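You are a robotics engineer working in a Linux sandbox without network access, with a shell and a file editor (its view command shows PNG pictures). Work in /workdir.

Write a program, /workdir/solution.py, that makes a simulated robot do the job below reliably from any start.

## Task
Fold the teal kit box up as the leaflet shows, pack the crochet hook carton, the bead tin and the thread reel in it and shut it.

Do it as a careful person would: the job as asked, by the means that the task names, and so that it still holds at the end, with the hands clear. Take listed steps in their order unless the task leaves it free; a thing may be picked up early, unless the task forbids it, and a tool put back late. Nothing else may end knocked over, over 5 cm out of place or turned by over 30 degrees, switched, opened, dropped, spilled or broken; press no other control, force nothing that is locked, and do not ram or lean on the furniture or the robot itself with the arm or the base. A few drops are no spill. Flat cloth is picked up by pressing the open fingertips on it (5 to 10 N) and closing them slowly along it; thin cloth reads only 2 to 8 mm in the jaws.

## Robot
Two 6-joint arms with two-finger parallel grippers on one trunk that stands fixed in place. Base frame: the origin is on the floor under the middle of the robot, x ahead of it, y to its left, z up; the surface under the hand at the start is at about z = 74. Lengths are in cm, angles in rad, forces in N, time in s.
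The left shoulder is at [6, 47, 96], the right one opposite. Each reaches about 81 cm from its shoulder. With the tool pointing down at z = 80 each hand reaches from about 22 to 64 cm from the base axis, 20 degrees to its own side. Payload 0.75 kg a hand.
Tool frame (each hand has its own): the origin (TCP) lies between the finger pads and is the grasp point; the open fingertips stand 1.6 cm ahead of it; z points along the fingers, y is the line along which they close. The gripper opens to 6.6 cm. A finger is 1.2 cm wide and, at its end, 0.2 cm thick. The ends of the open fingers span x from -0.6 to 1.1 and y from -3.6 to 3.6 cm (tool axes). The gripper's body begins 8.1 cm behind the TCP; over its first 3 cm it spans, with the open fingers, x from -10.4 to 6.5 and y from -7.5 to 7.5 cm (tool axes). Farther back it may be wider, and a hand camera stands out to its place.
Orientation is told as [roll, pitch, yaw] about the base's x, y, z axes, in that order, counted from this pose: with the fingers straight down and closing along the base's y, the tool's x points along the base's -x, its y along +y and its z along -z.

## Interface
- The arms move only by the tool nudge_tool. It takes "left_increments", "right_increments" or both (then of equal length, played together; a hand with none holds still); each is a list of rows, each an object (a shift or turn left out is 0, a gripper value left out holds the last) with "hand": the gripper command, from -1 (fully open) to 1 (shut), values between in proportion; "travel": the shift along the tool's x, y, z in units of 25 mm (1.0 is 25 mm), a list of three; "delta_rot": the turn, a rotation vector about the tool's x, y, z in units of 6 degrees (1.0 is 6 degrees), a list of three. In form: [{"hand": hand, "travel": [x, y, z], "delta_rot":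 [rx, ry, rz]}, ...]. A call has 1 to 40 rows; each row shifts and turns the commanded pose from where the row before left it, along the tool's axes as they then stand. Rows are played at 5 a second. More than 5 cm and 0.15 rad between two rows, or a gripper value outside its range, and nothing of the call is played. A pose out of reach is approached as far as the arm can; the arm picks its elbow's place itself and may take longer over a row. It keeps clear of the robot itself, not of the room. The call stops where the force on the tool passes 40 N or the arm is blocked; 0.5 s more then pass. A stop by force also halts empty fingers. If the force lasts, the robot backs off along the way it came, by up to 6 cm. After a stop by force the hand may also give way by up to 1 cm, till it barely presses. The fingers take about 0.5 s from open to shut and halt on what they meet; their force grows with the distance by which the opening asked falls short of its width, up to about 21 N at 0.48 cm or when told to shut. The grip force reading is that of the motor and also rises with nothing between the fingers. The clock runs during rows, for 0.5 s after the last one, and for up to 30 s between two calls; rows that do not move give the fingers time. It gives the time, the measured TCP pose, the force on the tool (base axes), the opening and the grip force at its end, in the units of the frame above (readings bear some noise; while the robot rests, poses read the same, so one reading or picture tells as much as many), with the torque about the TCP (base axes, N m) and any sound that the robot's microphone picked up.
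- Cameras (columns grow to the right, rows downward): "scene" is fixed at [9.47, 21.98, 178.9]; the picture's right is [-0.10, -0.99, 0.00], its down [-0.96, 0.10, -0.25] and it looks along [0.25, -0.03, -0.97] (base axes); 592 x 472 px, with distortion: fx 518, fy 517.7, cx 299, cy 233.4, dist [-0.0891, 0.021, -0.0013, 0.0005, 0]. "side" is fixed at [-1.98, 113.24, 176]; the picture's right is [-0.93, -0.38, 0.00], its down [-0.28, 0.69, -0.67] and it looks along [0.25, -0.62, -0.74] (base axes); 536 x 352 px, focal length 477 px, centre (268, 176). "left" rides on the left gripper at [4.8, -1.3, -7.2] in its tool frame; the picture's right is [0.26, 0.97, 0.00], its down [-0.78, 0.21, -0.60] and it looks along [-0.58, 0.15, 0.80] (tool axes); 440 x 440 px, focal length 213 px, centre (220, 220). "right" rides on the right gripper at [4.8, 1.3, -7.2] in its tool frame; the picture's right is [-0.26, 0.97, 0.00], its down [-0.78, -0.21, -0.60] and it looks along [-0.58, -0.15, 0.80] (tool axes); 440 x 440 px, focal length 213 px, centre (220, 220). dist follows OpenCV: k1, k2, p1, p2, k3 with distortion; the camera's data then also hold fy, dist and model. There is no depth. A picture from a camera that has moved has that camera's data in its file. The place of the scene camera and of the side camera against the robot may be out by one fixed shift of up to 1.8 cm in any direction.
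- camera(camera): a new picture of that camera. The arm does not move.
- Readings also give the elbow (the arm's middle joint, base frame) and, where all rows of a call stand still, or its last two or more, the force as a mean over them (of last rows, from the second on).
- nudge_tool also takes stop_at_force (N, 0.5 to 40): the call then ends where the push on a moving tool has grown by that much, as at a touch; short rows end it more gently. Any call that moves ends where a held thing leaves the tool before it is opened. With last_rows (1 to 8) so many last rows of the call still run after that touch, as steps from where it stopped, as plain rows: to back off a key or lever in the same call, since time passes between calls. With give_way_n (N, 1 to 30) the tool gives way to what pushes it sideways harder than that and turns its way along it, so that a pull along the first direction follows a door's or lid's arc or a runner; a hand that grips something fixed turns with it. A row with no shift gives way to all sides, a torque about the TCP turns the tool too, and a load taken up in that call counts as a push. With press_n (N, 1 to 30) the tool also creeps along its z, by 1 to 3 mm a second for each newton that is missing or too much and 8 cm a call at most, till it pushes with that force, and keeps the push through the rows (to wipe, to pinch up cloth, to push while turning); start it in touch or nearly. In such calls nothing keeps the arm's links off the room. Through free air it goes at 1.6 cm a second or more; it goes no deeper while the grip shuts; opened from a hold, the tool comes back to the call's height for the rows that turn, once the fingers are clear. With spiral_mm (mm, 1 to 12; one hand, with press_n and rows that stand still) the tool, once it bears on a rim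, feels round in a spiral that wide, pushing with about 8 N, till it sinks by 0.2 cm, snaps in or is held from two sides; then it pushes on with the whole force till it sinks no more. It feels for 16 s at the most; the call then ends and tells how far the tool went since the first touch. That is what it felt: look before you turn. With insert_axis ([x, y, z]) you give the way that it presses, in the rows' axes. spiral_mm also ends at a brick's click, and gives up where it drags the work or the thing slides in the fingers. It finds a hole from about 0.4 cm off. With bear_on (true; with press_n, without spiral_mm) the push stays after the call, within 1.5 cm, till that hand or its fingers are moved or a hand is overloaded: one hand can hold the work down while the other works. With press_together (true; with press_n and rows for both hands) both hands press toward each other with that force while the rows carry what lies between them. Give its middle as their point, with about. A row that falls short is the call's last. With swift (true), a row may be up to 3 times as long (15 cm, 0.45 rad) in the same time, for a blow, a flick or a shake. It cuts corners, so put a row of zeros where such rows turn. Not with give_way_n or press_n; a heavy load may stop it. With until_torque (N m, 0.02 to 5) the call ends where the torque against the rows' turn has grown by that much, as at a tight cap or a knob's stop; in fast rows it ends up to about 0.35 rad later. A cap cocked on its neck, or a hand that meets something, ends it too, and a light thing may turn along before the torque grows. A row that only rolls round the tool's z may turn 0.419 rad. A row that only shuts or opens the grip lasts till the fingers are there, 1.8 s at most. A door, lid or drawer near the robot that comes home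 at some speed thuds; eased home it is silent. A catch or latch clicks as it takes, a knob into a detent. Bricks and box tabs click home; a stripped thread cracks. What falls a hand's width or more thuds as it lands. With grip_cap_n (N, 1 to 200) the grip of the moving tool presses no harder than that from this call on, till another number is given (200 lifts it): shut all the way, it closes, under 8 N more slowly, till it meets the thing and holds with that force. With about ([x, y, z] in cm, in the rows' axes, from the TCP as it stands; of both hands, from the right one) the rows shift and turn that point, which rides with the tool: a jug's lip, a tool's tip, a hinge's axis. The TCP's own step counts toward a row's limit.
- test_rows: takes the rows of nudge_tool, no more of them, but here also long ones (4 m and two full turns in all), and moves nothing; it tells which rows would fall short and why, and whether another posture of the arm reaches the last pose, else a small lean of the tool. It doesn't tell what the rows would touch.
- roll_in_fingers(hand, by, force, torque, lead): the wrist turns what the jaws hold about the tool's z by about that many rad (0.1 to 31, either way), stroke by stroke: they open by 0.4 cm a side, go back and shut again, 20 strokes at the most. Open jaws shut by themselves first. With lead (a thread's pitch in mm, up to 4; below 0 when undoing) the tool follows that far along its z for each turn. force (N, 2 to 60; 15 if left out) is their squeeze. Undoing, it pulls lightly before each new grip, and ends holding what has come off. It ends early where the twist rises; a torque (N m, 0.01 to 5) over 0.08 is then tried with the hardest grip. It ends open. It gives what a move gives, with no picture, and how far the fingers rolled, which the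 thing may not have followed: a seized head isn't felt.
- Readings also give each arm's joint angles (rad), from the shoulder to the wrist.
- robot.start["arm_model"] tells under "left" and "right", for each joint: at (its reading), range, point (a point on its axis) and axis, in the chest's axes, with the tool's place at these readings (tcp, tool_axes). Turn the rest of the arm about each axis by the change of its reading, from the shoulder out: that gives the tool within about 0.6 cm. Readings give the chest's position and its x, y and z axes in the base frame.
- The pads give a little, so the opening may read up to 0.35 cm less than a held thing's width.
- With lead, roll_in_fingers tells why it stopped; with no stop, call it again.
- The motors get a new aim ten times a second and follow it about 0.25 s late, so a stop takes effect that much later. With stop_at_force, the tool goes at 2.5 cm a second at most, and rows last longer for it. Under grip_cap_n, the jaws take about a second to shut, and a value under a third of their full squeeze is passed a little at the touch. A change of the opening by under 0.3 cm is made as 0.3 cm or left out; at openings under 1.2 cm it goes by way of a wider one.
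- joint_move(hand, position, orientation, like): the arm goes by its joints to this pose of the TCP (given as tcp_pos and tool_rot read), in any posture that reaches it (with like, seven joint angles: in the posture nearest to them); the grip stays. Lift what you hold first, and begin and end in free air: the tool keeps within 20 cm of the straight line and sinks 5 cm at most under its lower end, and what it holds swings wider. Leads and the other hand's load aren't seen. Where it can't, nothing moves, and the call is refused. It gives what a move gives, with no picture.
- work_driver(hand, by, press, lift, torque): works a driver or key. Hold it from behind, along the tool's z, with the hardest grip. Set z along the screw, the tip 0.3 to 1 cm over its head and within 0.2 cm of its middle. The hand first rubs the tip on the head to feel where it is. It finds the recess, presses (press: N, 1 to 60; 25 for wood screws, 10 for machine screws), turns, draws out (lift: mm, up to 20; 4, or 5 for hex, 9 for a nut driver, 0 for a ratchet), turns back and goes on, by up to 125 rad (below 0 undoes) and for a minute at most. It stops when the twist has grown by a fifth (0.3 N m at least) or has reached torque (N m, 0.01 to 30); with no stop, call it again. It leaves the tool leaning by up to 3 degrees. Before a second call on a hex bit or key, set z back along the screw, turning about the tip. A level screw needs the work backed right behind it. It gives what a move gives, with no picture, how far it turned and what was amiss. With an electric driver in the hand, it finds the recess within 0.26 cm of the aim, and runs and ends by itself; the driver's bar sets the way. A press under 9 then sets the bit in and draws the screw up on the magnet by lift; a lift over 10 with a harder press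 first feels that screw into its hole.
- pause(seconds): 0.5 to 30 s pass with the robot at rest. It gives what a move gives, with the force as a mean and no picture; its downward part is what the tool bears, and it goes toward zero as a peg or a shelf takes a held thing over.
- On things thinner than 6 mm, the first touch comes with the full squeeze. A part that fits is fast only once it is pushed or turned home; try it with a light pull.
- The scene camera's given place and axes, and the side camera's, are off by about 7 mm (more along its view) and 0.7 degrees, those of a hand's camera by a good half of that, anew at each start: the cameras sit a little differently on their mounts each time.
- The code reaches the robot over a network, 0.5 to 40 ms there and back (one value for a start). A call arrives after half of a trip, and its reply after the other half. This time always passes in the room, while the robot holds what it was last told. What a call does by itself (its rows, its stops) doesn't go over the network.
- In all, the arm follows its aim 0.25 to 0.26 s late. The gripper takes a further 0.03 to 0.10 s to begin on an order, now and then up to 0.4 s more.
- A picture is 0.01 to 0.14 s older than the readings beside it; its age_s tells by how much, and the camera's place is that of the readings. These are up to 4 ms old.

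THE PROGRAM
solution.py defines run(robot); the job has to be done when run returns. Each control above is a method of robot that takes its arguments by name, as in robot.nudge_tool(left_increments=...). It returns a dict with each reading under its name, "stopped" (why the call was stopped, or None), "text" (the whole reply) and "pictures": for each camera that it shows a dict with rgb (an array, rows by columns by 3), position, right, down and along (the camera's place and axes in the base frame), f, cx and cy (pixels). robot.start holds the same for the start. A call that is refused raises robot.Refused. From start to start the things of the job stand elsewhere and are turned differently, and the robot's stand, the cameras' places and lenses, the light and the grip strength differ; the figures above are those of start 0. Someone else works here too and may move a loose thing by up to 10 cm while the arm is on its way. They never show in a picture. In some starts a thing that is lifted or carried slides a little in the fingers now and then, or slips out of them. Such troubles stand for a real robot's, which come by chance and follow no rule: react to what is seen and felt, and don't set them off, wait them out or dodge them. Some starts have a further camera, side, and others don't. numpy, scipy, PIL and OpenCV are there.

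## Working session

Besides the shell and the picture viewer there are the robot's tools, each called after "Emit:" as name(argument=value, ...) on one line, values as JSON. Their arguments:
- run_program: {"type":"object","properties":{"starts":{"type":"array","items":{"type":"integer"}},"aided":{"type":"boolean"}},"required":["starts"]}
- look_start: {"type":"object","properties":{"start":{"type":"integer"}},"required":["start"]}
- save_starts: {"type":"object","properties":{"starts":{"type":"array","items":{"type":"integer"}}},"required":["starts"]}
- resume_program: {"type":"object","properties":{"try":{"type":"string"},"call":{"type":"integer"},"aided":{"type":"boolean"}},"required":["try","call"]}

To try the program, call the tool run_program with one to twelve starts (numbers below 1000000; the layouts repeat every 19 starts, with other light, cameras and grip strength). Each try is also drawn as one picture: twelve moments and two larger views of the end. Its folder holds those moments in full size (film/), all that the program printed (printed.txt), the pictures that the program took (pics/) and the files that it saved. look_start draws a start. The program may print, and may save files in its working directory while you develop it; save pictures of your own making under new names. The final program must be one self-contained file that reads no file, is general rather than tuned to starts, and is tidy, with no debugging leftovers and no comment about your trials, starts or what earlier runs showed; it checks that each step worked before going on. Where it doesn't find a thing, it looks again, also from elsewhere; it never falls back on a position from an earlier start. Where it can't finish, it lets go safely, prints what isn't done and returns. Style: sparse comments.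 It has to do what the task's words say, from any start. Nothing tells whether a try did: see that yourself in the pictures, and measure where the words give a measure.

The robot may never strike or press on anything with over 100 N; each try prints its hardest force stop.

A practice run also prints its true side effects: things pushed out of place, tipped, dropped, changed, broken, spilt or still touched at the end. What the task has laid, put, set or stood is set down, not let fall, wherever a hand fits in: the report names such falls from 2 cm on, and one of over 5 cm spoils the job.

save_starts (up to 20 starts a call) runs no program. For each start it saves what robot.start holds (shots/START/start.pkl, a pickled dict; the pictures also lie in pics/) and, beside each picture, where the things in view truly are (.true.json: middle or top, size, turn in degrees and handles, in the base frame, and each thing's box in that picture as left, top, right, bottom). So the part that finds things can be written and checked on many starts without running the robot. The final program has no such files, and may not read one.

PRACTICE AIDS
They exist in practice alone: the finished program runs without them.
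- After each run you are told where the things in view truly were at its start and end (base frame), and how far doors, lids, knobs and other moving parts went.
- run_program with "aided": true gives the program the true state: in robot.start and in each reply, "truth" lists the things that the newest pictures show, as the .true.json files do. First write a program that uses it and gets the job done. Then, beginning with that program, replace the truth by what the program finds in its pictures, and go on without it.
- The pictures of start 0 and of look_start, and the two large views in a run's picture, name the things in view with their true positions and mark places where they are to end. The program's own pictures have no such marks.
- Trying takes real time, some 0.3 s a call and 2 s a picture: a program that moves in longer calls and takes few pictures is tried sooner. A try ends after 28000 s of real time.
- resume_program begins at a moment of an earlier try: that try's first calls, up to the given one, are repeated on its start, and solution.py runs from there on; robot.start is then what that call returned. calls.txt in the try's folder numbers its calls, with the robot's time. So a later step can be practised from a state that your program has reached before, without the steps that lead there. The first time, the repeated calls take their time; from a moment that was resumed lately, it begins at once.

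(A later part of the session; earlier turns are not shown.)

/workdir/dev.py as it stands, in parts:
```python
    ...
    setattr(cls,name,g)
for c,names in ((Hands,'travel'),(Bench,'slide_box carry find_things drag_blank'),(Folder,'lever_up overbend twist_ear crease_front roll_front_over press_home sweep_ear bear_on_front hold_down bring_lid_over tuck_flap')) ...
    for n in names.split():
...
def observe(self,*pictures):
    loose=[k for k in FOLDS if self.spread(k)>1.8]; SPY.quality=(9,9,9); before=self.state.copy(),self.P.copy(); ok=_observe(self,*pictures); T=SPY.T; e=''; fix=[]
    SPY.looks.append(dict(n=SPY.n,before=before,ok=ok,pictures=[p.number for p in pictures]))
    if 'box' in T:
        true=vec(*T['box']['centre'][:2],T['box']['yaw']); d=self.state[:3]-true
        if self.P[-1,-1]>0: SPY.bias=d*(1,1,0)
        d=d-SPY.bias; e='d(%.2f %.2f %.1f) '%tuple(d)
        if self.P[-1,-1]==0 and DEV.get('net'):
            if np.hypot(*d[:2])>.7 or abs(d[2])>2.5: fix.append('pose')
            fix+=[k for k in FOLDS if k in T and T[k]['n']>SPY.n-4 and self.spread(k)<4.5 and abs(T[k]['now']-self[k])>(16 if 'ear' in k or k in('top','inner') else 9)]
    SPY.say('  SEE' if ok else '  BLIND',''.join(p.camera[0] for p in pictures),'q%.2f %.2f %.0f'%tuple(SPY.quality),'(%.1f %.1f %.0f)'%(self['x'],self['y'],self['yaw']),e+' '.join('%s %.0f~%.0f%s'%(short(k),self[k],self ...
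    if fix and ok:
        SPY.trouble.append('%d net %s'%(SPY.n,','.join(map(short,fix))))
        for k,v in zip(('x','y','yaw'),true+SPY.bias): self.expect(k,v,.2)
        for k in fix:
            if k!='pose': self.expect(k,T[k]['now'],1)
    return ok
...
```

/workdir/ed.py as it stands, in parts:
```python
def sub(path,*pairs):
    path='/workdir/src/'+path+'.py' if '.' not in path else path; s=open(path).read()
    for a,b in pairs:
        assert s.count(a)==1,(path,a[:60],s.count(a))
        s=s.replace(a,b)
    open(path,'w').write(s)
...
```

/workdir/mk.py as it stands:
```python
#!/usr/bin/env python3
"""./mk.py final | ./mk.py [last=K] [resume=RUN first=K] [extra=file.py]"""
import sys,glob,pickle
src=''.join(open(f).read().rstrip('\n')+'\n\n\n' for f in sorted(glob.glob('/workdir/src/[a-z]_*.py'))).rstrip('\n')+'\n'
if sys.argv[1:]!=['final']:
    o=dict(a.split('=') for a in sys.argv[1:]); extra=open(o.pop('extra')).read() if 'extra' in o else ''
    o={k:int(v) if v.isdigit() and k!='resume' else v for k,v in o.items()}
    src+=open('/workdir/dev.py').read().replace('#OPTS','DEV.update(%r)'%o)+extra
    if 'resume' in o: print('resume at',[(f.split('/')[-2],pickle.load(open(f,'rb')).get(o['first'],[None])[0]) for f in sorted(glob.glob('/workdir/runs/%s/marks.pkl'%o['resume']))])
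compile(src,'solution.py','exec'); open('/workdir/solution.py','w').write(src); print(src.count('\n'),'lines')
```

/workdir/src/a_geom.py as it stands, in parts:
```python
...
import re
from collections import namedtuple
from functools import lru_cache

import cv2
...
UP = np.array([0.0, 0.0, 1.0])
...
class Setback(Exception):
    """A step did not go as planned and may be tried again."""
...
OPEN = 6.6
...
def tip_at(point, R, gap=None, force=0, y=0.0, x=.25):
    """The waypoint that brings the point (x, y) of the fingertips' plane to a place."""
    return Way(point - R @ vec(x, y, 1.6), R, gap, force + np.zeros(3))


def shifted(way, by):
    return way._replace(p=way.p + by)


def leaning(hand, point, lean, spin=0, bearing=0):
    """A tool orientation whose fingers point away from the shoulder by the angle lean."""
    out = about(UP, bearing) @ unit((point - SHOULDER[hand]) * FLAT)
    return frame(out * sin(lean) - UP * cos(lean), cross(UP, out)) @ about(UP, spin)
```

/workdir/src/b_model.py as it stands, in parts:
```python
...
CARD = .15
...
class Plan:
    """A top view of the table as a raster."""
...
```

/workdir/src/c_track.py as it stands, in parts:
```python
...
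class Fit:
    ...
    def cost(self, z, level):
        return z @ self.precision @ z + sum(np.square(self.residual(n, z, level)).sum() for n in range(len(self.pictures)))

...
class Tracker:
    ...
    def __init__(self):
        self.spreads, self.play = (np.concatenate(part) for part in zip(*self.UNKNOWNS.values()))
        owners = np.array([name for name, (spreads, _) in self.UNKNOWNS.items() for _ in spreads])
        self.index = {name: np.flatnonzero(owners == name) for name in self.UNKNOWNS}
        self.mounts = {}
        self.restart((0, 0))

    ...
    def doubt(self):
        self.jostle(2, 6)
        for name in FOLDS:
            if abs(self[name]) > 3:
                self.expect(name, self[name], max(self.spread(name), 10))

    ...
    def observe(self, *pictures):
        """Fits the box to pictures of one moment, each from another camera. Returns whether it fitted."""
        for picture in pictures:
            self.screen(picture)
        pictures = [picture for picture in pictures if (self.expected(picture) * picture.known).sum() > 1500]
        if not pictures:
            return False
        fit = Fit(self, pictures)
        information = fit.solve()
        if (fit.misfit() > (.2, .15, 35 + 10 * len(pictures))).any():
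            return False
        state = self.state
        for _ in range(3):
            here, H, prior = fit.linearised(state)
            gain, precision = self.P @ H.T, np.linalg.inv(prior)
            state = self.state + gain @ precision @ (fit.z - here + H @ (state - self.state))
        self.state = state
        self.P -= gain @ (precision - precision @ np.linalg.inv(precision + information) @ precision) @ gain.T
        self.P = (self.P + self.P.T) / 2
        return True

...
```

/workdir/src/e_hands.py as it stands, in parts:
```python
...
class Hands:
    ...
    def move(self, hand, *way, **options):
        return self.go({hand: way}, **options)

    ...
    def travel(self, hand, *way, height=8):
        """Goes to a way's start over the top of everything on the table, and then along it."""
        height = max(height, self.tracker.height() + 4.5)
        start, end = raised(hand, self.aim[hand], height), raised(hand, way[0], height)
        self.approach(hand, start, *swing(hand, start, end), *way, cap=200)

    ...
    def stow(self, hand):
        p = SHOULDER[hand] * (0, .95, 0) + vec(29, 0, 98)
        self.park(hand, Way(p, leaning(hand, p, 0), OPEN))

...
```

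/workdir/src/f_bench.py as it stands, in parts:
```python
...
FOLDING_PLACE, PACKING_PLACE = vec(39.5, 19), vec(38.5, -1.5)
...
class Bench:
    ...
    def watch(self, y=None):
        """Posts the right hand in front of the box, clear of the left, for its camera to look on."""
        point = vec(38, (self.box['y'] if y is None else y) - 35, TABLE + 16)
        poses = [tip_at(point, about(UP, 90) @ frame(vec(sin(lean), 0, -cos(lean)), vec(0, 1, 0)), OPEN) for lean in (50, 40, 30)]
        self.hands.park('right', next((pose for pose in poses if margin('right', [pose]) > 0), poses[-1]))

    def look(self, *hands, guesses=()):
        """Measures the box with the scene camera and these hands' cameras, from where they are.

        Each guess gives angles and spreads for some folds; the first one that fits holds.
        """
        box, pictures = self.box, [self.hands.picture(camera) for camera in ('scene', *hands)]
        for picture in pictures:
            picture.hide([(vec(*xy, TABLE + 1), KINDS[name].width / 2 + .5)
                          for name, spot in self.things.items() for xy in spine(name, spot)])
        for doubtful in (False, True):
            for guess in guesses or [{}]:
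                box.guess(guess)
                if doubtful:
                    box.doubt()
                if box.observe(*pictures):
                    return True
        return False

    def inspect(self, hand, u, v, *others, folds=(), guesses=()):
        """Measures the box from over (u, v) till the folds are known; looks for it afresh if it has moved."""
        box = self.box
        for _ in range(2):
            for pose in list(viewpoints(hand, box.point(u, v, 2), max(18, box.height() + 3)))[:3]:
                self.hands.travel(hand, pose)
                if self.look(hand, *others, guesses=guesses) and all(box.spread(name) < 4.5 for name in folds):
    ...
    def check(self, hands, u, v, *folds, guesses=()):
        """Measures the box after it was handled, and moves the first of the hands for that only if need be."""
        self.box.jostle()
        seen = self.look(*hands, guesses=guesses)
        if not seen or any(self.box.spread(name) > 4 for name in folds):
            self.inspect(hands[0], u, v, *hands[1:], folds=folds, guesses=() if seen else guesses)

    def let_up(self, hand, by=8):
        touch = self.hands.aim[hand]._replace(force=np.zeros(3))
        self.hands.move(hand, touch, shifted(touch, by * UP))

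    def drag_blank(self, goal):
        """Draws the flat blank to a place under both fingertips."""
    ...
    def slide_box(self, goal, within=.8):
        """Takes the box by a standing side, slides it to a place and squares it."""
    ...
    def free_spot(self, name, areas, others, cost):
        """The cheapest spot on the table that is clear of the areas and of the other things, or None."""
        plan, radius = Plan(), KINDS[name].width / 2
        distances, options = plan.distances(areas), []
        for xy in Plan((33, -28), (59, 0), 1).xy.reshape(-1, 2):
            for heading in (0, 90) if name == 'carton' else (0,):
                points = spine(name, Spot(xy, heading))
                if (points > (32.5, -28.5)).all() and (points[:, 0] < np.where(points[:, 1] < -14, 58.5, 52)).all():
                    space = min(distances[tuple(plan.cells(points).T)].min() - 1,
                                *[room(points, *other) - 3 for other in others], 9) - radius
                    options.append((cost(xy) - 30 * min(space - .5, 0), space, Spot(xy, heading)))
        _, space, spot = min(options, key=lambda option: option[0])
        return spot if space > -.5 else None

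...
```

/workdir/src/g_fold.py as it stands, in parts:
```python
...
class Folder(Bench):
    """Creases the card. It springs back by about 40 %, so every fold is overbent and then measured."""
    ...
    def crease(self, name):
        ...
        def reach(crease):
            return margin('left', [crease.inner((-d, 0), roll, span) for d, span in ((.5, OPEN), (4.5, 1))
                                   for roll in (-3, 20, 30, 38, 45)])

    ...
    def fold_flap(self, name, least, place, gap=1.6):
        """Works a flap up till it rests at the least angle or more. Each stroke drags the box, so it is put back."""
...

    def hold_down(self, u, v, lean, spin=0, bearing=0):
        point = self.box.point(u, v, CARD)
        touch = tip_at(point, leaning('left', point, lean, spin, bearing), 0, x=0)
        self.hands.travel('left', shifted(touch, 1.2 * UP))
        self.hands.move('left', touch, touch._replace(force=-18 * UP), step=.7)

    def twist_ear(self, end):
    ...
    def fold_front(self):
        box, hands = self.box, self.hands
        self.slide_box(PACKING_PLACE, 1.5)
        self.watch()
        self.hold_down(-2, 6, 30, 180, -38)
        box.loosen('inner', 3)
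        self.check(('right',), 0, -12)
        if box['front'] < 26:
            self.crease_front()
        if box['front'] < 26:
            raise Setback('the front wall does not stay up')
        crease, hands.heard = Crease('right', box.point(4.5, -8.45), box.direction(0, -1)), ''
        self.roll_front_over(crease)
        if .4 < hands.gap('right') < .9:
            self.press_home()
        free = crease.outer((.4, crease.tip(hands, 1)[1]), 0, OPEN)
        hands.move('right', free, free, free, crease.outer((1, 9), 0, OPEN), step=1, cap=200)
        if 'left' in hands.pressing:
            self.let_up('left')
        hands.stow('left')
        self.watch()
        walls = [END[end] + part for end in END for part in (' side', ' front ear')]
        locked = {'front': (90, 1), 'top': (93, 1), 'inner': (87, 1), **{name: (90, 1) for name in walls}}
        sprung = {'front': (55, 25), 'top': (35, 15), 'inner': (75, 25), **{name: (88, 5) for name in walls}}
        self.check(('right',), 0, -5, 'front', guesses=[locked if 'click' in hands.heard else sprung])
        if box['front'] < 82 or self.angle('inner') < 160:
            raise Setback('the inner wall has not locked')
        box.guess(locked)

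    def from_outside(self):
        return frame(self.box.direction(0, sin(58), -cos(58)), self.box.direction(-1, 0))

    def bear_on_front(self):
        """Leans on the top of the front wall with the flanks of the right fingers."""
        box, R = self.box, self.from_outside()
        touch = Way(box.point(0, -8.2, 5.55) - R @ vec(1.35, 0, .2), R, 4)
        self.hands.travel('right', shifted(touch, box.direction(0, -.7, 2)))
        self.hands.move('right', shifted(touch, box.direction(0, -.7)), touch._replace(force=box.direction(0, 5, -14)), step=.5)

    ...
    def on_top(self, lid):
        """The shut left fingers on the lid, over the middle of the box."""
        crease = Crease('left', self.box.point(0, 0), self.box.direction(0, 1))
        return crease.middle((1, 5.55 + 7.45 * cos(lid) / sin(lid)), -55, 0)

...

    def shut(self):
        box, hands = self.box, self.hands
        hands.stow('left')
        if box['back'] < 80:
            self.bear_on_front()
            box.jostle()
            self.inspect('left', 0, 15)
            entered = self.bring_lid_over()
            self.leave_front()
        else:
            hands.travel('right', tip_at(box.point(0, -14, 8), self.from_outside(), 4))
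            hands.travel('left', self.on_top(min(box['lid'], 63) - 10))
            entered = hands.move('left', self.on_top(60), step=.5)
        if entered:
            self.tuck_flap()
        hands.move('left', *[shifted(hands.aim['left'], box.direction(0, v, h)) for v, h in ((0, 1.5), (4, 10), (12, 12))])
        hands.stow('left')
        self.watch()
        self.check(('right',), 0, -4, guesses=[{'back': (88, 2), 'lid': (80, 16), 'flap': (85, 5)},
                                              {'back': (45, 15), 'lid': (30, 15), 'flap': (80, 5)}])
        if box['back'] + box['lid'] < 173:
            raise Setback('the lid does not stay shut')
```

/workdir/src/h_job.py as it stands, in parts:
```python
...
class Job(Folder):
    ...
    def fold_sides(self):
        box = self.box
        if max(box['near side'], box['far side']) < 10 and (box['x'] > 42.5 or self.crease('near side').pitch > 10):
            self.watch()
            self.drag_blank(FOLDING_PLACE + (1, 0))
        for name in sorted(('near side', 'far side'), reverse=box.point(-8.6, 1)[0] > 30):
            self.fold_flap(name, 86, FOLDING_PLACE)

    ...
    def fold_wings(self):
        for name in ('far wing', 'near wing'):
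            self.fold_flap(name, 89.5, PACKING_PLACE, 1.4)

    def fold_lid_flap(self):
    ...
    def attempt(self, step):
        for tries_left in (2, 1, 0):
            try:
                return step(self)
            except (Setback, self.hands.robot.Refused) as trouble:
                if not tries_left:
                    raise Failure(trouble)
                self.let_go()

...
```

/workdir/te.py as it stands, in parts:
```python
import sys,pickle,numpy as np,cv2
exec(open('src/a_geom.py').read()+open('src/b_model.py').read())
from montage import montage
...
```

```bash
cd /workdir && PYTHONPATH=. python3 - <<'E'
from ed import sub
sub('src/g_fold.py',
("""                                   for roll in (-3, 20, 30, 38, 45)])""","""                                   for roll in range(-3, 46, 3)])"""),
("""    def hold_down(self, u, v, lean, spin=0, bearing=0):
        point = self.box.point(u, v, CARD)
        touch = tip_at(point, leaning('left', point, lean, spin, bearing), 0, x=0)
        self.hands.travel('left', shifted(touch, 1.2 * UP))
        self.hands.move('left', touch, touch._replace(force=-18 * UP), step=.7)
""","""    def hold_down(self, u, v, lean, spin=0, bearing=0):
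        point = self.box.point(u, v, CARD)
        touch = tip_at(point, leaning('left', point, lean, spin, bearing), 0, x=0)
        self.hands.travel('left', shifted(touch, 1.2 * UP))
        self.hands.move('left', touch, touch._replace(force=-18 * UP), step=.7)
"""),
("""    def shut(self):
        box, hands = self.box, self.hands
        hands.stow('left')
        if box['back'] < 80:""","""    def lower_lid(self):
        box, hands = self.box, self.hands
        hands.stow('left')
        if box['back'] < 80:"""),
("""        hands.stow('left')
        self.watch()
        self.check(('right',), 0, -4, guesses=[{'back': (88, 2), 'lid': (80, 16), 'flap': (85, 5)},
                                              {'back': (45, 15), 'lid': (30, 15), 'flap': (80, 5)}])
        if box['back'] + box['lid'] < 173:
            raise Setback('the lid does not stay shut')""","""        self.check_lid()

    def press_lid(self):
        point = self.box.point(0, -4.5, 5.15)
        touch = tip_at(point, leaning('left', point, 25), OPEN)
        self.hands.travel('left', shifted(touch, 3.5 * UP))
        self.hands.move('left', touch, *[touch._replace(force=-6 * UP)] * 3, step=.5)
        self.let_up('left', 5)
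        self.check_lid()

    def check_lid(self):
        self.hands.stow('left')
        self.watch()
        self.check(('right',), 0, -4, guesses=[{'back': (88, 2), 'lid': (80, 16), 'flap': (85, 5)},
                                              {'back': (45, 15), 'lid': (30, 15), 'flap': (80, 5)}])

    def shut(self):
        def ajar():
            return 180 - self.box['back'] - self.box['lid']

        if ajar() > 14:
            self.lower_lid()
        if ajar() <= 14:
            self.press_lid()
        if ajar() > 7:
            raise Setback('the lid does not stay shut')"""))
sub('src/h_job.py',
("self.drag_blank(FOLDING_PLACE + (1, 0))","self.drag_blank(FOLDING_PLACE + (2, 0))"),
("""        for name in ('far wing', 'near wing'):
            self.fold_flap(name, 89.5, PACKING_PLACE, 1.4)
""","""        self.fold_flap('far wing', 89.5, PACKING_PLACE, 1.4)
        # farther out, so that the press on the near wing falls on the table and the hand clears the robot
        place = PACKING_PLACE + (2.6, 0)
        self.slide_box(place, 1)
        self.fold_flap('near wing', 89.5, place, 1.4)
"""),
("for tries_left in (2, 1, 0):","for tries_left in range(4, -1, -1):"))
sub('src/f_bench.py',("Plan((33, -28), (59, 0), 1)","Plan((34, -28), (59, 0), 1)"),("(points > (32.5, -28.5))","(points > (33.5, -28.5))"))
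sub('dev.py',("bring_lid_over tuck_flap","bring_lid_over tuck_flap press_lid"))
E
./mk.py && (JIT=1 python3 mock.py 0 1 2 3 4 5 6 7 8 9 > /tmp/m1.txt 2>&1 & JIT=1 python3 mock.py 10 11 12 13 14 15 16 17 18 > /tmp/m2.txt 2>&1; wait); cat /tmp/m1.txt /tmp/m2.txt | grep -v "^fw=\|^$" | cut -c1-330; rm -f log.pkl marks.pkl trace.txt looks.pkl
```

```text
1886 lines
== start 0
rc(38 -11)>(51 -19)s0.0t0 rt(30 0)>(34 -26)s0.1t0 lr(53 10)>(34 -1)s0.0t10 rr(34 -1)>(58 -24)s0.0t10 0@0 1@34 2@73 3@151 4@162 5@165 6@196 7@233 8@249 9@340 10@382 11@399 12@443 calls 473 6s
== start 1
rc(32 -22)>(51 -22)s0.1t0 rt(35 -11)>(35 -26)s0.1t0 rr(44 -8)>(58 -24)s0.0t10 0@0 1@36 2@64 3@141 4@152 5@155 6@186 7@223 8@239 9@330 10@372 11@389 12@433 calls 463 5s
== start 2
rc(49 -28)>(51 -22)s0.1t0 rt(43 -18)>(36 -26)s0.1t0 rr(60 -14)>(58 -24)s-0.1t20 0@0 1@36 2@64 3@140 4@151 5@154 6@185 7@222 8@238 9@329 10@371 11@388 12@432 calls 462 5s
== start 3
rc(37 -20)>(51 -20)s0.1t0 rt(30 -10)>(34 -26)s0.1t0 rr(38 -9)>(58 -24)s0.0t10 0@0 1@36 2@64 3@142 4@153 5@156 6@187 7@224 8@240 9@331 10@373 11@390 12@434 calls 464 5s
== start 4
rc(40 -15)>(51 -19)s0.1t0 rt(34 -1)>(34 -26)s0.1t0 rr(48 -2)>(58 -24)s-0.1t20 0@0 1@36 2@64 3@148 4@159 5@162 6@193 7@230 8@246 9@337 10@379 11@396 12@440 calls 470 5s
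== start 5
rt(33 -21)>(58 -24)s0.0t10 rr(55 -17)>(58 -16)s-0.1t20 rc(41 -34)>(51 -22)s0.1t0 0@0 1@37 2@65 3@141 4@152 5@155 6@186 7@223 8@239 9@330 10@372 11@389 12@433 calls 463 5s
== start 6
rc(39 -18)>(51 -19)s0.1t0 rt(30 -3)>(34 -26)s0.1t0 rr(39 -6)>(58 -24)s0.0t10 0@0 1@36 2@64 3@142 4@153 5@156 6@187 7@224 8@240 9@331 10@373 11@390 12@434 calls 464 5s
== start 7
rc(51 -17)>(51 -19)s0.1t0 rt(36 -10)>(36 -26)s0.1t0 rr(51 -6)>(58 -24)s-0.1t20 0@0 1@34 2@62 3@137 4@148 5@151 6@182 7@219 8@235 9@326 10@368 11@385 12@429 calls 459 5s
== start 8
rc(44 -16)>(51 -19)s0.1t0 rt(29 -8)>(34 -26)s0.1t0 rr(33 -1)>(58 -24)s0.0t10 0@0 1@34 2@62 3@137 4@148 5@151 6@182 7@219 8@235 9@326 10@368 11@385 12@429 calls 459 5s
== start 9
rc(38 -12)>(51 -19)s0.1t0 rt(38 -2)>(36 -26)s0.1t0 lr(54 -1)>(34 -1)s-0.2t40 rr(34 -1)>(58 -24)s0.0t10 0@0 1@36 2@75 3@159 4@170 5@173 6@204 7@241 8@257 9@348 10@390 11@407 12@451 calls 481 5s
== start 10
rc(46 -19)>(51 -19)s0.1t0 rt(32 -9)>(34 -26)s0.1t0 rr(50 -4)>(58 -24)s-0.1t20 0@0 1@36 2@64 3@148 4@159 5@162 6@193 7@230 8@246 9@337 10@379 11@396 12@440 calls 470 5s
== start 11
rc(45 -16)>(51 -19)s0.1t0 rr(40 -7)>(36 -26)s0.1t0 0@0 1@35 2@54 3@138 4@149 5@152 6@183 7@220 8@236 9@327 10@369 11@386 12@430 calls 460 5s
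== start 12
rc(37 -14)>(51 -19)s0.1t0 rt(33 -7)>(34 -26)s0.1t0 rr(40 -7)>(58 -24)s0.0t10 0@0 1@36 2@64 3@142 4@153 5@156 6@187 7@224 8@240 9@331 10@373 11@390 12@434 calls 464 5s
== start 13
rc(42 -16)>(51 -19)s0.1t0 rt(33 -8)>(34 -26)s0.1t0 rr(53 -3)>(58 -24)s-0.2t30 0@0 1@36 2@64 3@141 4@152 5@155 6@186 7@223 8@239 9@330 10@372 11@389 12@433 calls 463 5s
== start 14
rc(45 -18)>(51 -22)s0.1t0 rt(27 -5)>(34 -26)s0.0t10 rr(50 -9)>(58 -24)s0.0t10 0@0 1@36 2@64 3@141 4@153 5@156 6@187 7@224 8@240 9@331 10@373 11@390 12@434 calls 464 5s
== start 15
rc(42 -19)>(51 -19)s0.1t0 rt(30 -1)>(34 -26)s0.1t0 rr(38 -8)>(58 -24)s0.0t10 0@0 1@37 2@65 3@149 4@160 5@163 6@194 7@231 8@247 9@338 10@380 11@397 12@441 calls 471 5s
== start 16
rc(39 -12)>(51 -19)s0.1t0 rt(30 -2)>(34 -26)s0.1t0 rr(55 -4)>(58 -24)s-0.2t30 0@0 1@36 2@64 3@148 4@159 5@162 6@193 7@230 8@246 9@337 10@379 11@396 12@440 calls 470 5s
== start 17
rc(42 -21)>(51 -21)s0.1t0 rt(31 -11)>(34 -26)s0.1t0 rr(39 -4)>(58 -24)s0.0t10 0@0 1@39 2@67 3@144 4@155 5@158 6@189 7@226 8@242 9@333 10@375 11@392 12@436 calls 466 5s
== start 18
rc(33 -15)>(51 -21)s0.1t0 rt(31 -5)>(34 -26)s0.1t0 rr(45 -12)>(58 -24)s0.0t10 0@0 1@35 2@63 3@140 4@152 5@155 6@186 7@223 8@239 9@330 10@372 11@389 12@433 calls 463 5s
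```

```bash
cd /workdir && ./mk.py 'resume=056_start37' first=12
```

```text
resume at [('056_start37', 602)]
1886 lines
```

Emit:
resume_program(try="056_start37", call=602, aided=true)

```text
start 37: the program ran to its end; ended at 1034 s after 30 calls; force stops 9, the hardest at 40 N; side effects: none; picture: runs/057_start37/film.png
truly, at the start (base frame, cm): teal kit box middle [39.8, 16.4, 74.1], turned -24.0 degrees; crochet hook carton middle [32.7, -15.6, 74.8], turned 10.0 degrees; teal kit box inside top [39.8, 16.5, 74.2], turned -24.0 degrees; bead tin middle [30.2, -4.6, 74.9], turned -109.0 degrees; thread reel middle [43.8, -11.7, 74.9], turned -85.0 degrees; teal kit box front wall middle [35.2, 6.2, 74.1], turned to -0.0 degrees (shut 90.0, open 0.0); teal kit box left side middle [29.5, 21.0, 74.1], turned to -0.0 degrees (shut 90.0, open 0.0); teal kit box right side middle [50.1, 11.8, 74.1], turned to -0.0 degrees (shut 90.0, open 0.0); teal kit box wall top middle [34.1, 3.5, 74.1], turned to -0.0 degrees (shut 90.0, open 0.0); teal kit box back wall middle [44.3, 26.6, 74.1], turned to -0.0 degrees (shut 90.0, open 0.0); teal kit box left front ear middle [25.0, 10.8, 74.1], turned to -0.0 degrees (shut 90.0, open 0.0); teal kit box right front ear middle [45.6, 1.6, 74.1], turned to -0.0 degrees (shut 90.0, open 0.0); teal kit box inner wall middle [32.9, 0.9, 74.1], turned to -0.0 degrees (shut 90.0, open 0.0); teal kit box left back ear middle [34.0, 31.1, 74.1], turned to 0.0 degrees (shut 90.0, open 0.0); teal kit box right back ear middle [54.6, 22.0, 74.1], turned to 0.0 degrees (shut 90.0, open 0.0); teal kit box lid middle [48.7, 36.5, 74.1], turned to 0.0 degrees (shut 90.0, open 0.0)
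truly, at the end (base frame, cm): teal kit box middle [38.7, -0.3, 74.1], turned 1.0 degrees; crochet hook carton middle [38.8, 2.9, 75.0], turned 1.0 degrees; teal kit box inside top [38.7, -0.2, 74.2], turned 1.0 degrees; bead tin middle [35.2, -2.7, 75.1], turned -151.0 degrees; thread reel middle [42.6, -2.6, 75.1], turned -130.0 degrees; small bead cup middle [44.0, -68.5, 75.3], turned -90.0 degrees; cone seat middle [40.0, -78.0, 75.1], turned -90.0 degrees; lime thread cone middle [49.0, -77.0, 79.9], turned -90.0 degrees; teal kit box wall top middle [38.9, -8.5, 79.5], turned to 94.7 degrees (shut 90.0, open 0.0); teal kit box left front ear middle [33.2, -8.6, 76.8], turned to 89.6 degrees (shut 90.0, open 0.0); teal kit box left back ear middle [32.9, 7.9, 76.8], turned to 89.5 degrees (shut 90.0, open 0.0); teal kit box front wall middle [38.9, -8.8, 76.8], turned to 89.5 degrees (shut 90.0, open 0.0); teal kit box back wall middle [38.6, 8.3, 76.8], turned to 87.9 degrees (shut 90.0, open 0.0); teal kit box inner wall middle [38.9, -8.2, 76.8], turned to 84.5 degrees (shut 90.0, open 0.0); teal kit box lid flap middle [38.9, -7.9, 76.6], turned to 85.8 degrees (shut 90.0, open 0.0); teal kit box right front ear middle [44.6, -8.4, 76.8], turned to 89.6 degrees (shut 90.0, open 0.0)
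truly, parts that move: teal kit box front wall turns from 90 (shut) to 0 (open) degrees: -0 at the start, -5.6 to 90.6 on the way, 89.5 at the end; teal kit box left side turns from 90 (shut) to 0 (open) degrees: -0 at the start, -0 to 153.1 on the way, 89.7 at the end; teal kit box right side turns from 90 (shut) to 0 (open) degrees: -0 at the start, -0 to 154 on the way, 89.7 at the end; teal kit box wall top turns from 90 (shut) to 0 (open) degrees: -0 at the start, -8.8 to 96 on the way, 94.7 at the end; teal kit box back wall turns from 90 (shut) to 0 (open) degrees: -0 at the start, -15.8 to 90.4 on the way, 87.9 at the end; teal kit box left front ear turns from 90 (shut) to 0 (open) degrees: -0 at the start, -41.7 to 158.3 on the way, 89.6 at the end; teal kit box right front ear turns from 90 (shut) to 0 (open) degrees: -0 at the start, -44.1 to 159.1 on the way, 89.6 at the end; teal kit box inner wall turns from 90 (shut) to 0 (open) degrees: -0 at the start, -0.2 to 140.8 on the way, 84.5 at the end
resumed 056_start37 0.09
12@602 calls 632 106s

fw=90 t=95 iw=84 bw=88 l=94 fl=86 ns=90 nw=93 nfe=90 nbe=90 fs=90 fw=93 ffe=90 fbe=90 box [38.7, -0.3, 74.1] 1.0 t0
```

```bash
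cd /workdir && awk '/press_lid/,0' runs/057_start37/trace.txt | cut -c1-170 | head; cat > x_tuck.py <<'E'

_tuck=Folder.tuck_flap; COUNT=[0]
def bad_tuck(self):
    COUNT[0]+=1
    if COUNT[0]>1: return _tuck(self)
    self.hands.move('right', tip_at(self.box.point(0,-20,10), self.from_outside(), 4))
    self.hands.move('left', *[self.on_top(a) for a in (65,72,80,85,89)], step=.5)
Folder.tuck_flap=bad_tuck
E
./mk.py 'resume=056_start37' first=12 extra=x_tuck.py
```

```text
625 press_lid
626   . travel  L19 (-0.00 -3.90 7.90) g6.61/0 F[-8, 14, 3] fw=90 t=95 iw=84 l=89 fl=90 ns=90 nw=93 nfe=90 fs=90 fw=93 ffe=90 box [38.8, -0.3, 74.1] 1.0 t0
626   MISS left [-0.01  0.55 -0.75] 1.7
627   . press_lid  L11 (0.07 -4.80 5.35) g6.61/0 F[6, -10, 9] fw=90 t=95 iw=84 l=94 fl=86 ns=90 nw=93 nfe=90 fs=90 fw=93 ffe=90 box [38.7, -0.3, 74.1] 1.0 t0
628   . press_lid  L5 (0.09 -4.67 10.71) g6.61/0 F[-2, 2, -8] fw=90 t=95 iw=84 l=94 fl=86 ns=90 nw=93 nfe=90 fs=90 fw=93 ffe=90 box [38.7, -0.3, 74.1] 1.0 t0
629   . travel  L19 (-9.94 45.24 21.68) g6.61/0 F[4, -2, -5] fw=90 t=95 iw=84 l=94 fl=86 ns=90 nw=93 nfe=90 fs=90 fw=93 ffe=90 box [38.7, -0.3, 74.1] 1.0 t0
629   MISS left [-0.01 -0.   -0.72] 1.6
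631   SEE sr q0.10 0.00 1 (38.8 -0.5 -0) d(0.25 -0.08 -1.1) bw 87~2[88] l 91~8[94] fl 85~5[86] 
631 -- calls 29 fw=90 t=95 iw=84 bw=88 l=94 fl=86 ns=90 nw=93 nfe=90 nbe=90 fs=90 fw=93 ffe=90 fbe=90 box [38.7, -0.3, 74.1] 1.0 t0
632   . travel  R19 (-9.83 -44.30 22.22) g6.61/0 F[10, 0, 1] fw=90 t=95 iw=84 bw=88 fl=86 nfe=90 nbe=90 ffe=90 fbe=90 box [38.7, -0.3, 74.1] 1.0 t0
resume at [('056_start37', 602)]
1894 lines
```

Emit:
resume_program(try="056_start37", call=602, aided=true)

```text
start 37: the program ran to its end; ended at 1041 s after 32 calls; force stops 0; side effects: none; picture: runs/058_start37/film.png
truly, at the start (base frame, cm): teal kit box middle [39.8, 16.4, 74.1], turned -24.0 degrees; crochet hook carton middle [32.7, -15.6, 74.8], turned 10.0 degrees; teal kit box inside top [39.8, 16.5, 74.2], turned -24.0 degrees; bead tin middle [30.2, -4.6, 74.9], turned -109.0 degrees; thread reel middle [43.8, -11.7, 74.9], turned -85.0 degrees; teal kit box front wall middle [35.2, 6.2, 74.1], turned to -0.0 degrees (shut 90.0, open 0.0); teal kit box left side middle [29.5, 21.0, 74.1], turned to -0.0 degrees (shut 90.0, open 0.0); teal kit box right side middle [50.1, 11.8, 74.1], turned to -0.0 degrees (shut 90.0, open 0.0); teal kit box wall top middle [34.1, 3.5, 74.1], turned to -0.0 degrees (shut 90.0, open 0.0); teal kit box back wall middle [44.3, 26.6, 74.1], turned to -0.0 degrees (shut 90.0, open 0.0); teal kit box left front ear middle [25.0, 10.8, 74.1], turned to -0.0 degrees (shut 90.0, open 0.0); teal kit box right front ear middle [45.6, 1.6, 74.1], turned to -0.0 degrees (shut 90.0, open 0.0); teal kit box inner wall middle [32.9, 0.9, 74.1], turned to -0.0 degrees (shut 90.0, open 0.0); teal kit box left back ear middle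 [34.0, 31.1, 74.1], turned to 0.0 degrees (shut 90.0, open 0.0); teal kit box right back ear middle [54.6, 22.0, 74.1], turned to 0.0 degrees (shut 90.0, open 0.0); teal kit box lid middle [48.7, 36.5, 74.1], turned to 0.0 degrees (shut 90.0, open 0.0)
truly, at the end (base frame, cm): teal kit box middle [38.8, -0.4, 74.1], turned 1.0 degrees; crochet hook carton middle [38.8, 2.7, 75.0], turned 1.0 degrees; teal kit box inside top [38.8, -0.3, 74.2], turned 1.0 degrees; bead tin middle [35.2, -2.9, 75.1], turned -151.0 degrees; thread reel middle [42.6, -2.7, 75.1], turned -130.0 degrees; small bead cup middle [44.0, -68.5, 75.3], turned -90.0 degrees; teal kit box lid middle [38.6, 11.6, 86.2], turned to 42.3 degrees (shut 90.0, open 0.0); teal kit box lid flap middle [38.6, 9.4, 95.2], turned to 68.2 degrees (shut 90.0, open 0.0); teal kit box left lid wing middle [30.5, 9.3, 86.6], turned to 93.2 degrees (shut 90.0, open 0.0); teal kit box wall top middle [38.9, -8.7, 79.5], turned to 94.8 degrees (shut 90.0, open 0.0); teal kit box left front ear middle [33.2, -8.7, 76.8], turned to 89.6 degrees (shut 90.0, open 0.0); teal kit box right lid wing middle [46.8, 9.6, 86.6], turned to 92.7 degrees (shut 90.0, open 0.0); cone seat middle [40.0, -78.0, 75.1], turned -90.0 degrees; lime thread cone middle [49.0, -77.0, 79.9], turned -90.0 degrees; teal kit box front wall middle [38.9, -8.9, 76.8], turned to 89.5 degrees (shut 90.0, open 0.0); teal kit box inner wall middle [38.9, -8.4, 76.8], turned to 84.5 degrees (shut 90.0, open 0.0)
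truly, parts that move: teal kit box front wall turns from 90 (shut) to 0 (open) degrees: -0 at the start, -0 to 90.6 on the way, 89.5 at the end; teal kit box left side turns from 90 (shut) to 0 (open) degrees: -0 at the start, -0 to 89.7 on the way, 89.7 at the end; teal kit box right side turns from 90 (shut) to 0 (open) degrees: -0 at the start, -0 to 89.7 on the way, 89.7 at the end; teal kit box wall top turns from 90 (shut) to 0 (open) degrees: -0 at the start, -0 to 96.1 on the way, 94.8 at the end; teal kit box back wall turns from 90 (shut) to 0 (open) degrees: -0 at the start, -0 to 90.5 on the way, 48 at the end; teal kit box left front ear turns from 90 (shut) to 0 (open) degrees: -0 at the start, -0 to 90.1 on the way, 89.6 at the end; teal kit box right front ear turns from 90 (shut) to 0 (open) degrees: -0 at the start, -0 to -0 on the way, -0 at the end; teal kit box inner wall turns from 90 (shut) to 0 (open) degrees: -0 at the start, -0 to 84.5 on the way, 84.5 at the end
resumed 056_start37 0.10
Stopped, as a place is beyond the left arm. Not done: shut the lid.
12@602 calls 634 117s
622 travel: a place is beyond the left arm; 625 travel: a place is beyond the left arm; 628 travel: a place is beyond the left arm; 631 travel: a place is beyond the left arm
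fw=90 t=95 iw=84 bw=48 l=42 fl=68 ns=90 nw=93 nfe=90 nbe=89 fs=90 fw=93 ffe=90 fbe=89 box [38.8, -0.4, 74.1] 1.0 t0
```

```bash
cd /workdir; awk '/bring_lid_over/,0' runs/058_start37/trace.txt | cut -c1-200 | head -40
```

```text
607 bring_lid_over
608   . travel  L15 (0.13 34.64 1.85) g0.00/24 F[-9, 1, 6] fw=90 t=96 iw=84 l=13 fl=81 ns=90 nw=93 nfe=90 fs=90 fw=93 fbe=89 box [38.8, -0.5, 74.1] 1.0 t0
609   . bring_lid_over  L40 (-0.03 2.75 13.60) g0.00/24 F[-9, 9, 3] fw=90 t=96 iw=84 bw=87 l=41 fl=81 ns=90 nw=93 nfe=90 fs=90 fw=93 box [38.8, -0.4, 74.1] 1.0 t0
610   . bring_lid_over  L3 (-0.01 1.46 11.84) g0.00/24 F[-9, 10, 5] fw=90 t=96 iw=84 bw=90 l=48 fl=81 ns=90 nw=93 nfe=90 fs=90 fw=93 box [38.8, -0.4, 74.1] 1.0 t0
611   . bring_lid_over  L3 (-0.04 1.04 10.32) g0.00/24 F[-8, 7, 4] fw=90 t=96 iw=84 bw=90 l=57 fl=81 nw=93 nfe=90 nbe=90 fw=93 fbe=90 box [38.8, -0.4, 74.1] 1.0 t0
612   .   R8 (0.28 -10.98 6.93) g4.00/0 F[8, 5, -9] fw=90 t=95 iw=84 bw=90 l=58 fl=81 nw=93 nfe=90 nbe=90 fw=93 fbe=90 box [38.8, -0.4, 74.1] 1.0 t0
613   .   R5 (0.25 -19.90 9.86) g4.00/0 F[9, 3, -9] t=95 iw=84 bw=90 l=58 fl=81 ns=90 nw=93 nbe=90 fs=90 fw=93 fbe=90 box [38.8, -0.4, 74.1] 1.0 t0
614   .   L13 (0.05 0.87 6.27) g0.00/24 F[-8, 8, 8] t=95 iw=84 bw=90 l=85 fl=59 ns=90 nw=93 nbe=90 fs=90 fw=93 fbe=90 box [38.8, -0.4, 74.1] 1.0 t0
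615   .   L11 (-0.08 13.09 17.90) g0.00/24 F[7, -6, -5] fw=90 t=95 iw=84 bw=48 l=42 fl=68 nw=93 nfe=90 nbe=89 fw=93 fbe=89 box [38.8, -0.4, 74.1] 1.0 t0
616   . travel  L13 (-9.27 45.71 22.83) g6.61/0 F[11, -2, 1] fw=90 t=95 iw=84 fl=68 ns=90 nw=93 nfe=90 nbe=89 fs=90 fw=93 fbe=89 box [38.8, -0.4, 74.1] 1.0 t0
617   . travel  R8 (-0.65 -34.77 15.77) g6.61/0 F[-1, 1, -8] fw=90 t=95 iw=84 bw=48 l=42 fl=68 ns=90 nw=93 nfe=90 fs=90 fw=93 box [38.8, -0.4, 74.1] 1.0 t0
619   SEE sr q0.11 0.03 34 (38.6 -0.5 2) d(-0.09 0.02 0.5) bw 84~2[48] l -5~2[42] fl 92~3[68] 
620   .   L3 (-8.38 45.56 22.65) g6.61/0 F[-6, 1, -2] fw=90 t=95 iw=84 bw=48 l=42 fl=68 ns=90 nw=93 nfe=90 fs=90 fw=93 box [38.8, -0.4, 74.1] 1.0 t0
621   .   R3 (-1.06 -34.96 15.82) g6.61/0 F[-7, 0, 2] fw=90 t=95 iw=84 bw=48 l=42 fl=68 ns=90 nw=93 nfe=90 fs=90 fw=93 box [38.8, -0.4, 74.1] 1.0 t0
622   . travel  R15 (-0.13 -13.80 7.93) g4.00/0 F[-6, -2, 5] fw=90 t=95 iw=84 bw=48 ns=90 nw=93 nfe=90 nbe=89 fs=90 fw=93 fbe=89 box [38.8, -0.4, 74.1] 1.0 t0
622 SETBACK travel a place is beyond the left arm
623   .   L3 (-8.52 45.62 22.65) g6.61/0 F[12, -1, 2] fw=90 t=95 iw=84 bw=48 ns=90 nw=93 nfe=90 nbe=89 fs=90 fw=93 fbe=89 box [38.8, -0.4, 74.1] 1.0 t0
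624   .   R3 (-0.13 -13.93 9.06) g5.51/0 F[10, 6, -8] fw=90 t=95 iw=84 bw=48 ns=90 nw=93 nfe=90 nbe=89 fs=90 fw=93 fbe=89 box [38.8, -0.4, 74.1] 1.0 t0
625   . travel  R12 (0.34 -14.37 8.02) g4.00/0 F[-7, -4, 5] fw=90 t=95 iw=84 bw=48 ns=90 nw=93 nfe=90 nbe=89 fs=90 fw=93 fbe=89 box [38.8, -0.4, 74.1] 1.0 t0
625 SETBACK travel a place is beyond the left arm
626   .   L3 (-8.70 45.72 22.55) g6.61/0 F[11, 0, 2] fw=90 t=95 iw=84 bw=48 ns=90 nw=93 nfe=90 nbe=89 fs=90 fw=93 fbe=89 box [38.8, -0.4, 74.1] 1.0 t0
627   .   R3 (-0.12 -14.36 8.98) g5.51/0 F[8, 5, -8] fw=90 t=95 iw=84 bw=48 ns=90 nw=93 nfe=90 nbe=89 fs=90 fw=93 fbe=89 box [38.8, -0.4, 74.1] 1.0 t0
628   . travel  R13 (-0.29 -13.84 7.90) g4.00/0 F[-8, -4, 6] fw=90 t=95 iw=84 bw=48 ns=90 nw=93 nfe=90 nbe=89 fs=90 fw=93 fbe=89 box [38.8, -0.4, 74.1] 1.0 t0
628 SETBACK travel a place is beyond the left arm
629   .   L3 (-8.95 45.71 22.44) g6.61/0 F[11, -2, 3] fw=90 t=95 iw=84 bw=48 ns=90 nw=93 nfe=90 nbe=89 fs=90 fw=93 fbe=89 box [38.8, -0.4, 74.1] 1.0 t0
630   .   R3 (-0.48 -13.84 8.95) g5.51/0 F[7, 4, -8] fw=90 t=95 iw=84 bw=48 ns=90 nw=93 nfe=90 nbe=89 fs=90 fw=93 fbe=89 box [38.8, -0.4, 74.1] 1.0 t0
631   . travel  R12 (0.14 -14.42 8.00) g4.00/0 F[-8, -4, 5] fw=90 t=95 iw=84 bw=48 ns=90 nw=93 nfe=90 nbe=89 fs=90 fw=93 fbe=89 box [38.8, -0.4, 74.1] 1.0 t0
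631 SETBACK travel a place is beyond the left arm
631 -- calls 29 fw=90 t=95 iw=84 bw=48 l=42 fl=68 ns=90 nw=93 nfe=90 nbe=89 fs=90 fw=93 ffe=90 fbe=89 box [38.8, -0.4, 74.1] 1.0 t0
632   .   L3 (-9.15 45.82 22.25) g6.61/0 F[11, -1, 3] fw=90 t=95 iw=84 bw=48 ns=90 nw=93 nfe=90 nbe=89 fs=90 fw=93 fbe=89 box [38.8, -0.4, 74.1] 1.0 t0
633   .   R3 (0.00 -14.42 8.91) g5.51/0 F[9, 4, -8] fw=90 t=95 iw=84 bw=48 ns=90 nw=93 nfe=90 nbe=89 fs=90 fw=93 fbe=89 box [38.8, -0.4, 74.1] 1.0 t0
634   . travel  R25 (-11.09 -43.68 22.00) g6.61/0 F[0, 1, 5] fw=90 t=95 iw=84 bw=48 l=42 fl=68 nw=93 nfe=90 nbe=89 fw=93 box [38.8, -0.4, 74.1] 1.0 t0
```

```bash
cd /workdir && PYTHONPATH=. python3 - <<'E'
from ed import sub
sub('src/a_geom.py',("from collections import namedtuple\n","from collections import namedtuple\nfrom copy import deepcopy\n"))
sub('src/c_track.py',
("        self.mounts = {}\n","        self.mounts, self.cost = {}, 0.0\n"),
("        self.state = state\n        self.P -= gain @ (precision","        self.state, self.cost = state, fit.cost(fit.z, 2)\n        self.P -= gain @ (precision"))
sub('src/f_bench.py',
("the first one that fits holds.","the one that fits best holds."),
("""        for doubtful in (False, True):
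            for guess in guesses or [{}]:
                box.guess(guess)
                if doubtful:
                    box.doubt()
                if box.observe(*pictures):
                    return True
        return False
""","""        for doubtful in (False, True):
            fits = []
            for guess in guesses or [{}]:
                box.guess(guess)
                trial = deepcopy(box)
                if doubtful:
                    trial.doubt()
                if trial.observe(*pictures):
                    fits.append(trial)
            if fits:
                best = min(fits, key=lambda fit: fit.cost)
                box.state, box.P = best.state, best.P
                return True
        return False
"""))
sub('src/g_fold.py',
("""        self.check(('right',), 0, -4, guesses=[{'back': (88, 2), 'lid': (80, 16), 'flap': (85, 5)},
                                              {'back': (45, 15), 'lid': (30, 15), 'flap': (80, 5)}])
""","""        self.check(('right',), 0, -4, guesses=[{'back': (88, 2), 'lid': (90, 6), 'flap': (86, 4)},
                                              {'back': (88, 3), 'lid': (64, 8), 'flap': (78, 8)},
                                              {'back': (16, 7), 'lid': (7, 7), 'flap': (78, 6)},
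                                              {'back': (45, 12), 'lid': (36, 12), 'flap': (75, 8)}])
"""),
("""        hands.stow('left')
        if box['back'] < 80:
            self.bear_on_front()""","""        if box['back'] < 80 or box['lid'] < 50:
            self.bear_on_front()"""),
("""        if ajar() > 14:
            self.lower_lid()
""","""        self.check_lid()
        if ajar() > 14:
            self.lower_lid()
"""))
sub('dev.py',("'q%.2f %.2f %.0f'%tuple(SPY.quality),","'q%.2f %.2f %.0f'%tuple(SPY.quality),'c%.0f'%self.cost,"))
E
./mk.py 'resume=056_start37' first=12 extra=x_tuck.py
```

```text
resume at [('056_start37', 602)]
1903 lines
```

Emit:
resume_program(try="056_start37", call=602, aided=true)

```text
start 37: the program ran to its end; ended at 1084 s after 55 calls; force stops 0; side effects: none; picture: runs/059_start37/film.png
truly, at the start (base frame, cm): teal kit box middle [39.8, 16.4, 74.1], turned -24.0 degrees; crochet hook carton middle [32.7, -15.6, 74.8], turned 10.0 degrees; teal kit box inside top [39.8, 16.5, 74.2], turned -24.0 degrees; bead tin middle [30.2, -4.6, 74.9], turned -109.0 degrees; thread reel middle [43.8, -11.7, 74.9], turned -85.0 degrees; teal kit box front wall middle [35.2, 6.2, 74.1], turned to -0.0 degrees (shut 90.0, open 0.0); teal kit box left side middle [29.5, 21.0, 74.1], turned to -0.0 degrees (shut 90.0, open 0.0); teal kit box right side middle [50.1, 11.8, 74.1], turned to -0.0 degrees (shut 90.0, open 0.0); teal kit box wall top middle [34.1, 3.5, 74.1], turned to -0.0 degrees (shut 90.0, open 0.0); teal kit box back wall middle [44.3, 26.6, 74.1], turned to -0.0 degrees (shut 90.0, open 0.0); teal kit box left front ear middle [25.0, 10.8, 74.1], turned to -0.0 degrees (shut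 90.0, open 0.0); teal kit box right front ear middle [45.6, 1.6, 74.1], turned to -0.0 degrees (shut 90.0, open 0.0); teal kit box inner wall middle [32.9, 0.9, 74.1], turned to -0.0 degrees (shut 90.0, open 0.0); teal kit box left back ear middle [34.0, 31.1, 74.1], turned to 0.0 degrees (shut 90.0, open 0.0); teal kit box right back ear middle [54.6, 22.0, 74.1], turned to 0.0 degrees (shut 90.0, open 0.0); teal kit box lid middle [48.7, 36.5, 74.1], turned to 0.0 degrees (shut 90.0, open 0.0)
truly, at the end (base frame, cm): teal kit box middle [39.0, -1.9, 74.1], turned -2.0 degrees; crochet hook carton middle [39.2, 2.0, 75.0], turned -2.0 degrees; teal kit box inside top [39.0, -1.8, 74.2], turned -2.0 degrees; bead tin middle [35.4, -3.6, 75.1], turned -154.0 degrees; thread reel middle [42.7, -3.8, 75.1], turned -132.0 degrees; small bead cup middle [44.0, -68.5, 75.3], turned -90.0 degrees; teal kit box wall top middle [38.7, -10.2, 79.5], turned to 94.9 degrees (shut 90.0, open 0.0); teal kit box left front ear middle [33.0, -9.9, 76.8], turned to 89.6 degrees (shut 90.0, open 0.0); teal kit box front wall middle [38.7, -10.4, 76.8], turned to 89.5 degrees (shut 90.0, open 0.0); cone seat middle [40.0, -78.0, 75.1], turned -90.0 degrees; lime thread cone middle [49.0, -77.0, 79.9], turned -90.0 degrees; teal kit box inner wall middle [38.7, -9.9, 76.8], turned to 84.3 degrees (shut 90.0, open 0.0); teal kit box lid flap middle [38.7, -9.5, 76.8], turned to 86.5 degrees (shut 90.0, open 0.0); teal kit box left back ear middle [33.6, 6.5, 76.8], turned to 89.5 degrees (shut 90.0, open 0.0); teal kit box back wall middle [39.3, 6.6, 76.8], turned to 87.8 degrees (shut 90.0, open 0.0)
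truly, parts that move: teal kit box front wall turns from 90 (shut) to 0 (open) degrees: -0 at the start, -0 to 90.6 on the way, 89.5 at the end; teal kit box left side turns from 90 (shut) to 0 (open) degrees: -0 at the start, -0 to 89.8 on the way, 89.8 at the end; teal kit box right side turns from 90 (shut) to 0 (open) degrees: -0 at the start, -0 to 89.8 on the way, 89.8 at the end; teal kit box wall top turns from 90 (shut) to 0 (open) degrees: -0 at the start, -0 to 96.3 on the way, 94.9 at the end; teal kit box back wall turns from 90 (shut) to 0 (open) degrees: -0 at the start, -0 to 90.5 on the way, 87.8 at the end; teal kit box left front ear turns from 90 (shut) to 0 (open) degrees: -0 at the start, -0 to 90.1 on the way, 89.6 at the end; teal kit box right front ear turns from 90 (shut) to 0 (open) degrees: -0 at the start, -0 to -0 on the way, -0 at the end; teal kit box inner wall turns from 90 (shut) to 0 (open) degrees: -0 at the start, -0 to 84.5 on the way, 84.3 at the end
resumed 056_start37 0.10
12@602 calls 657 203s

fw=90 t=95 iw=84 bw=88 l=93 fl=86 ns=90 nw=93 nfe=90 nbe=90 fs=90 fw=93 ffe=90 fbe=90 box [39.0, -1.9, 74.1] -2.0 t0
```

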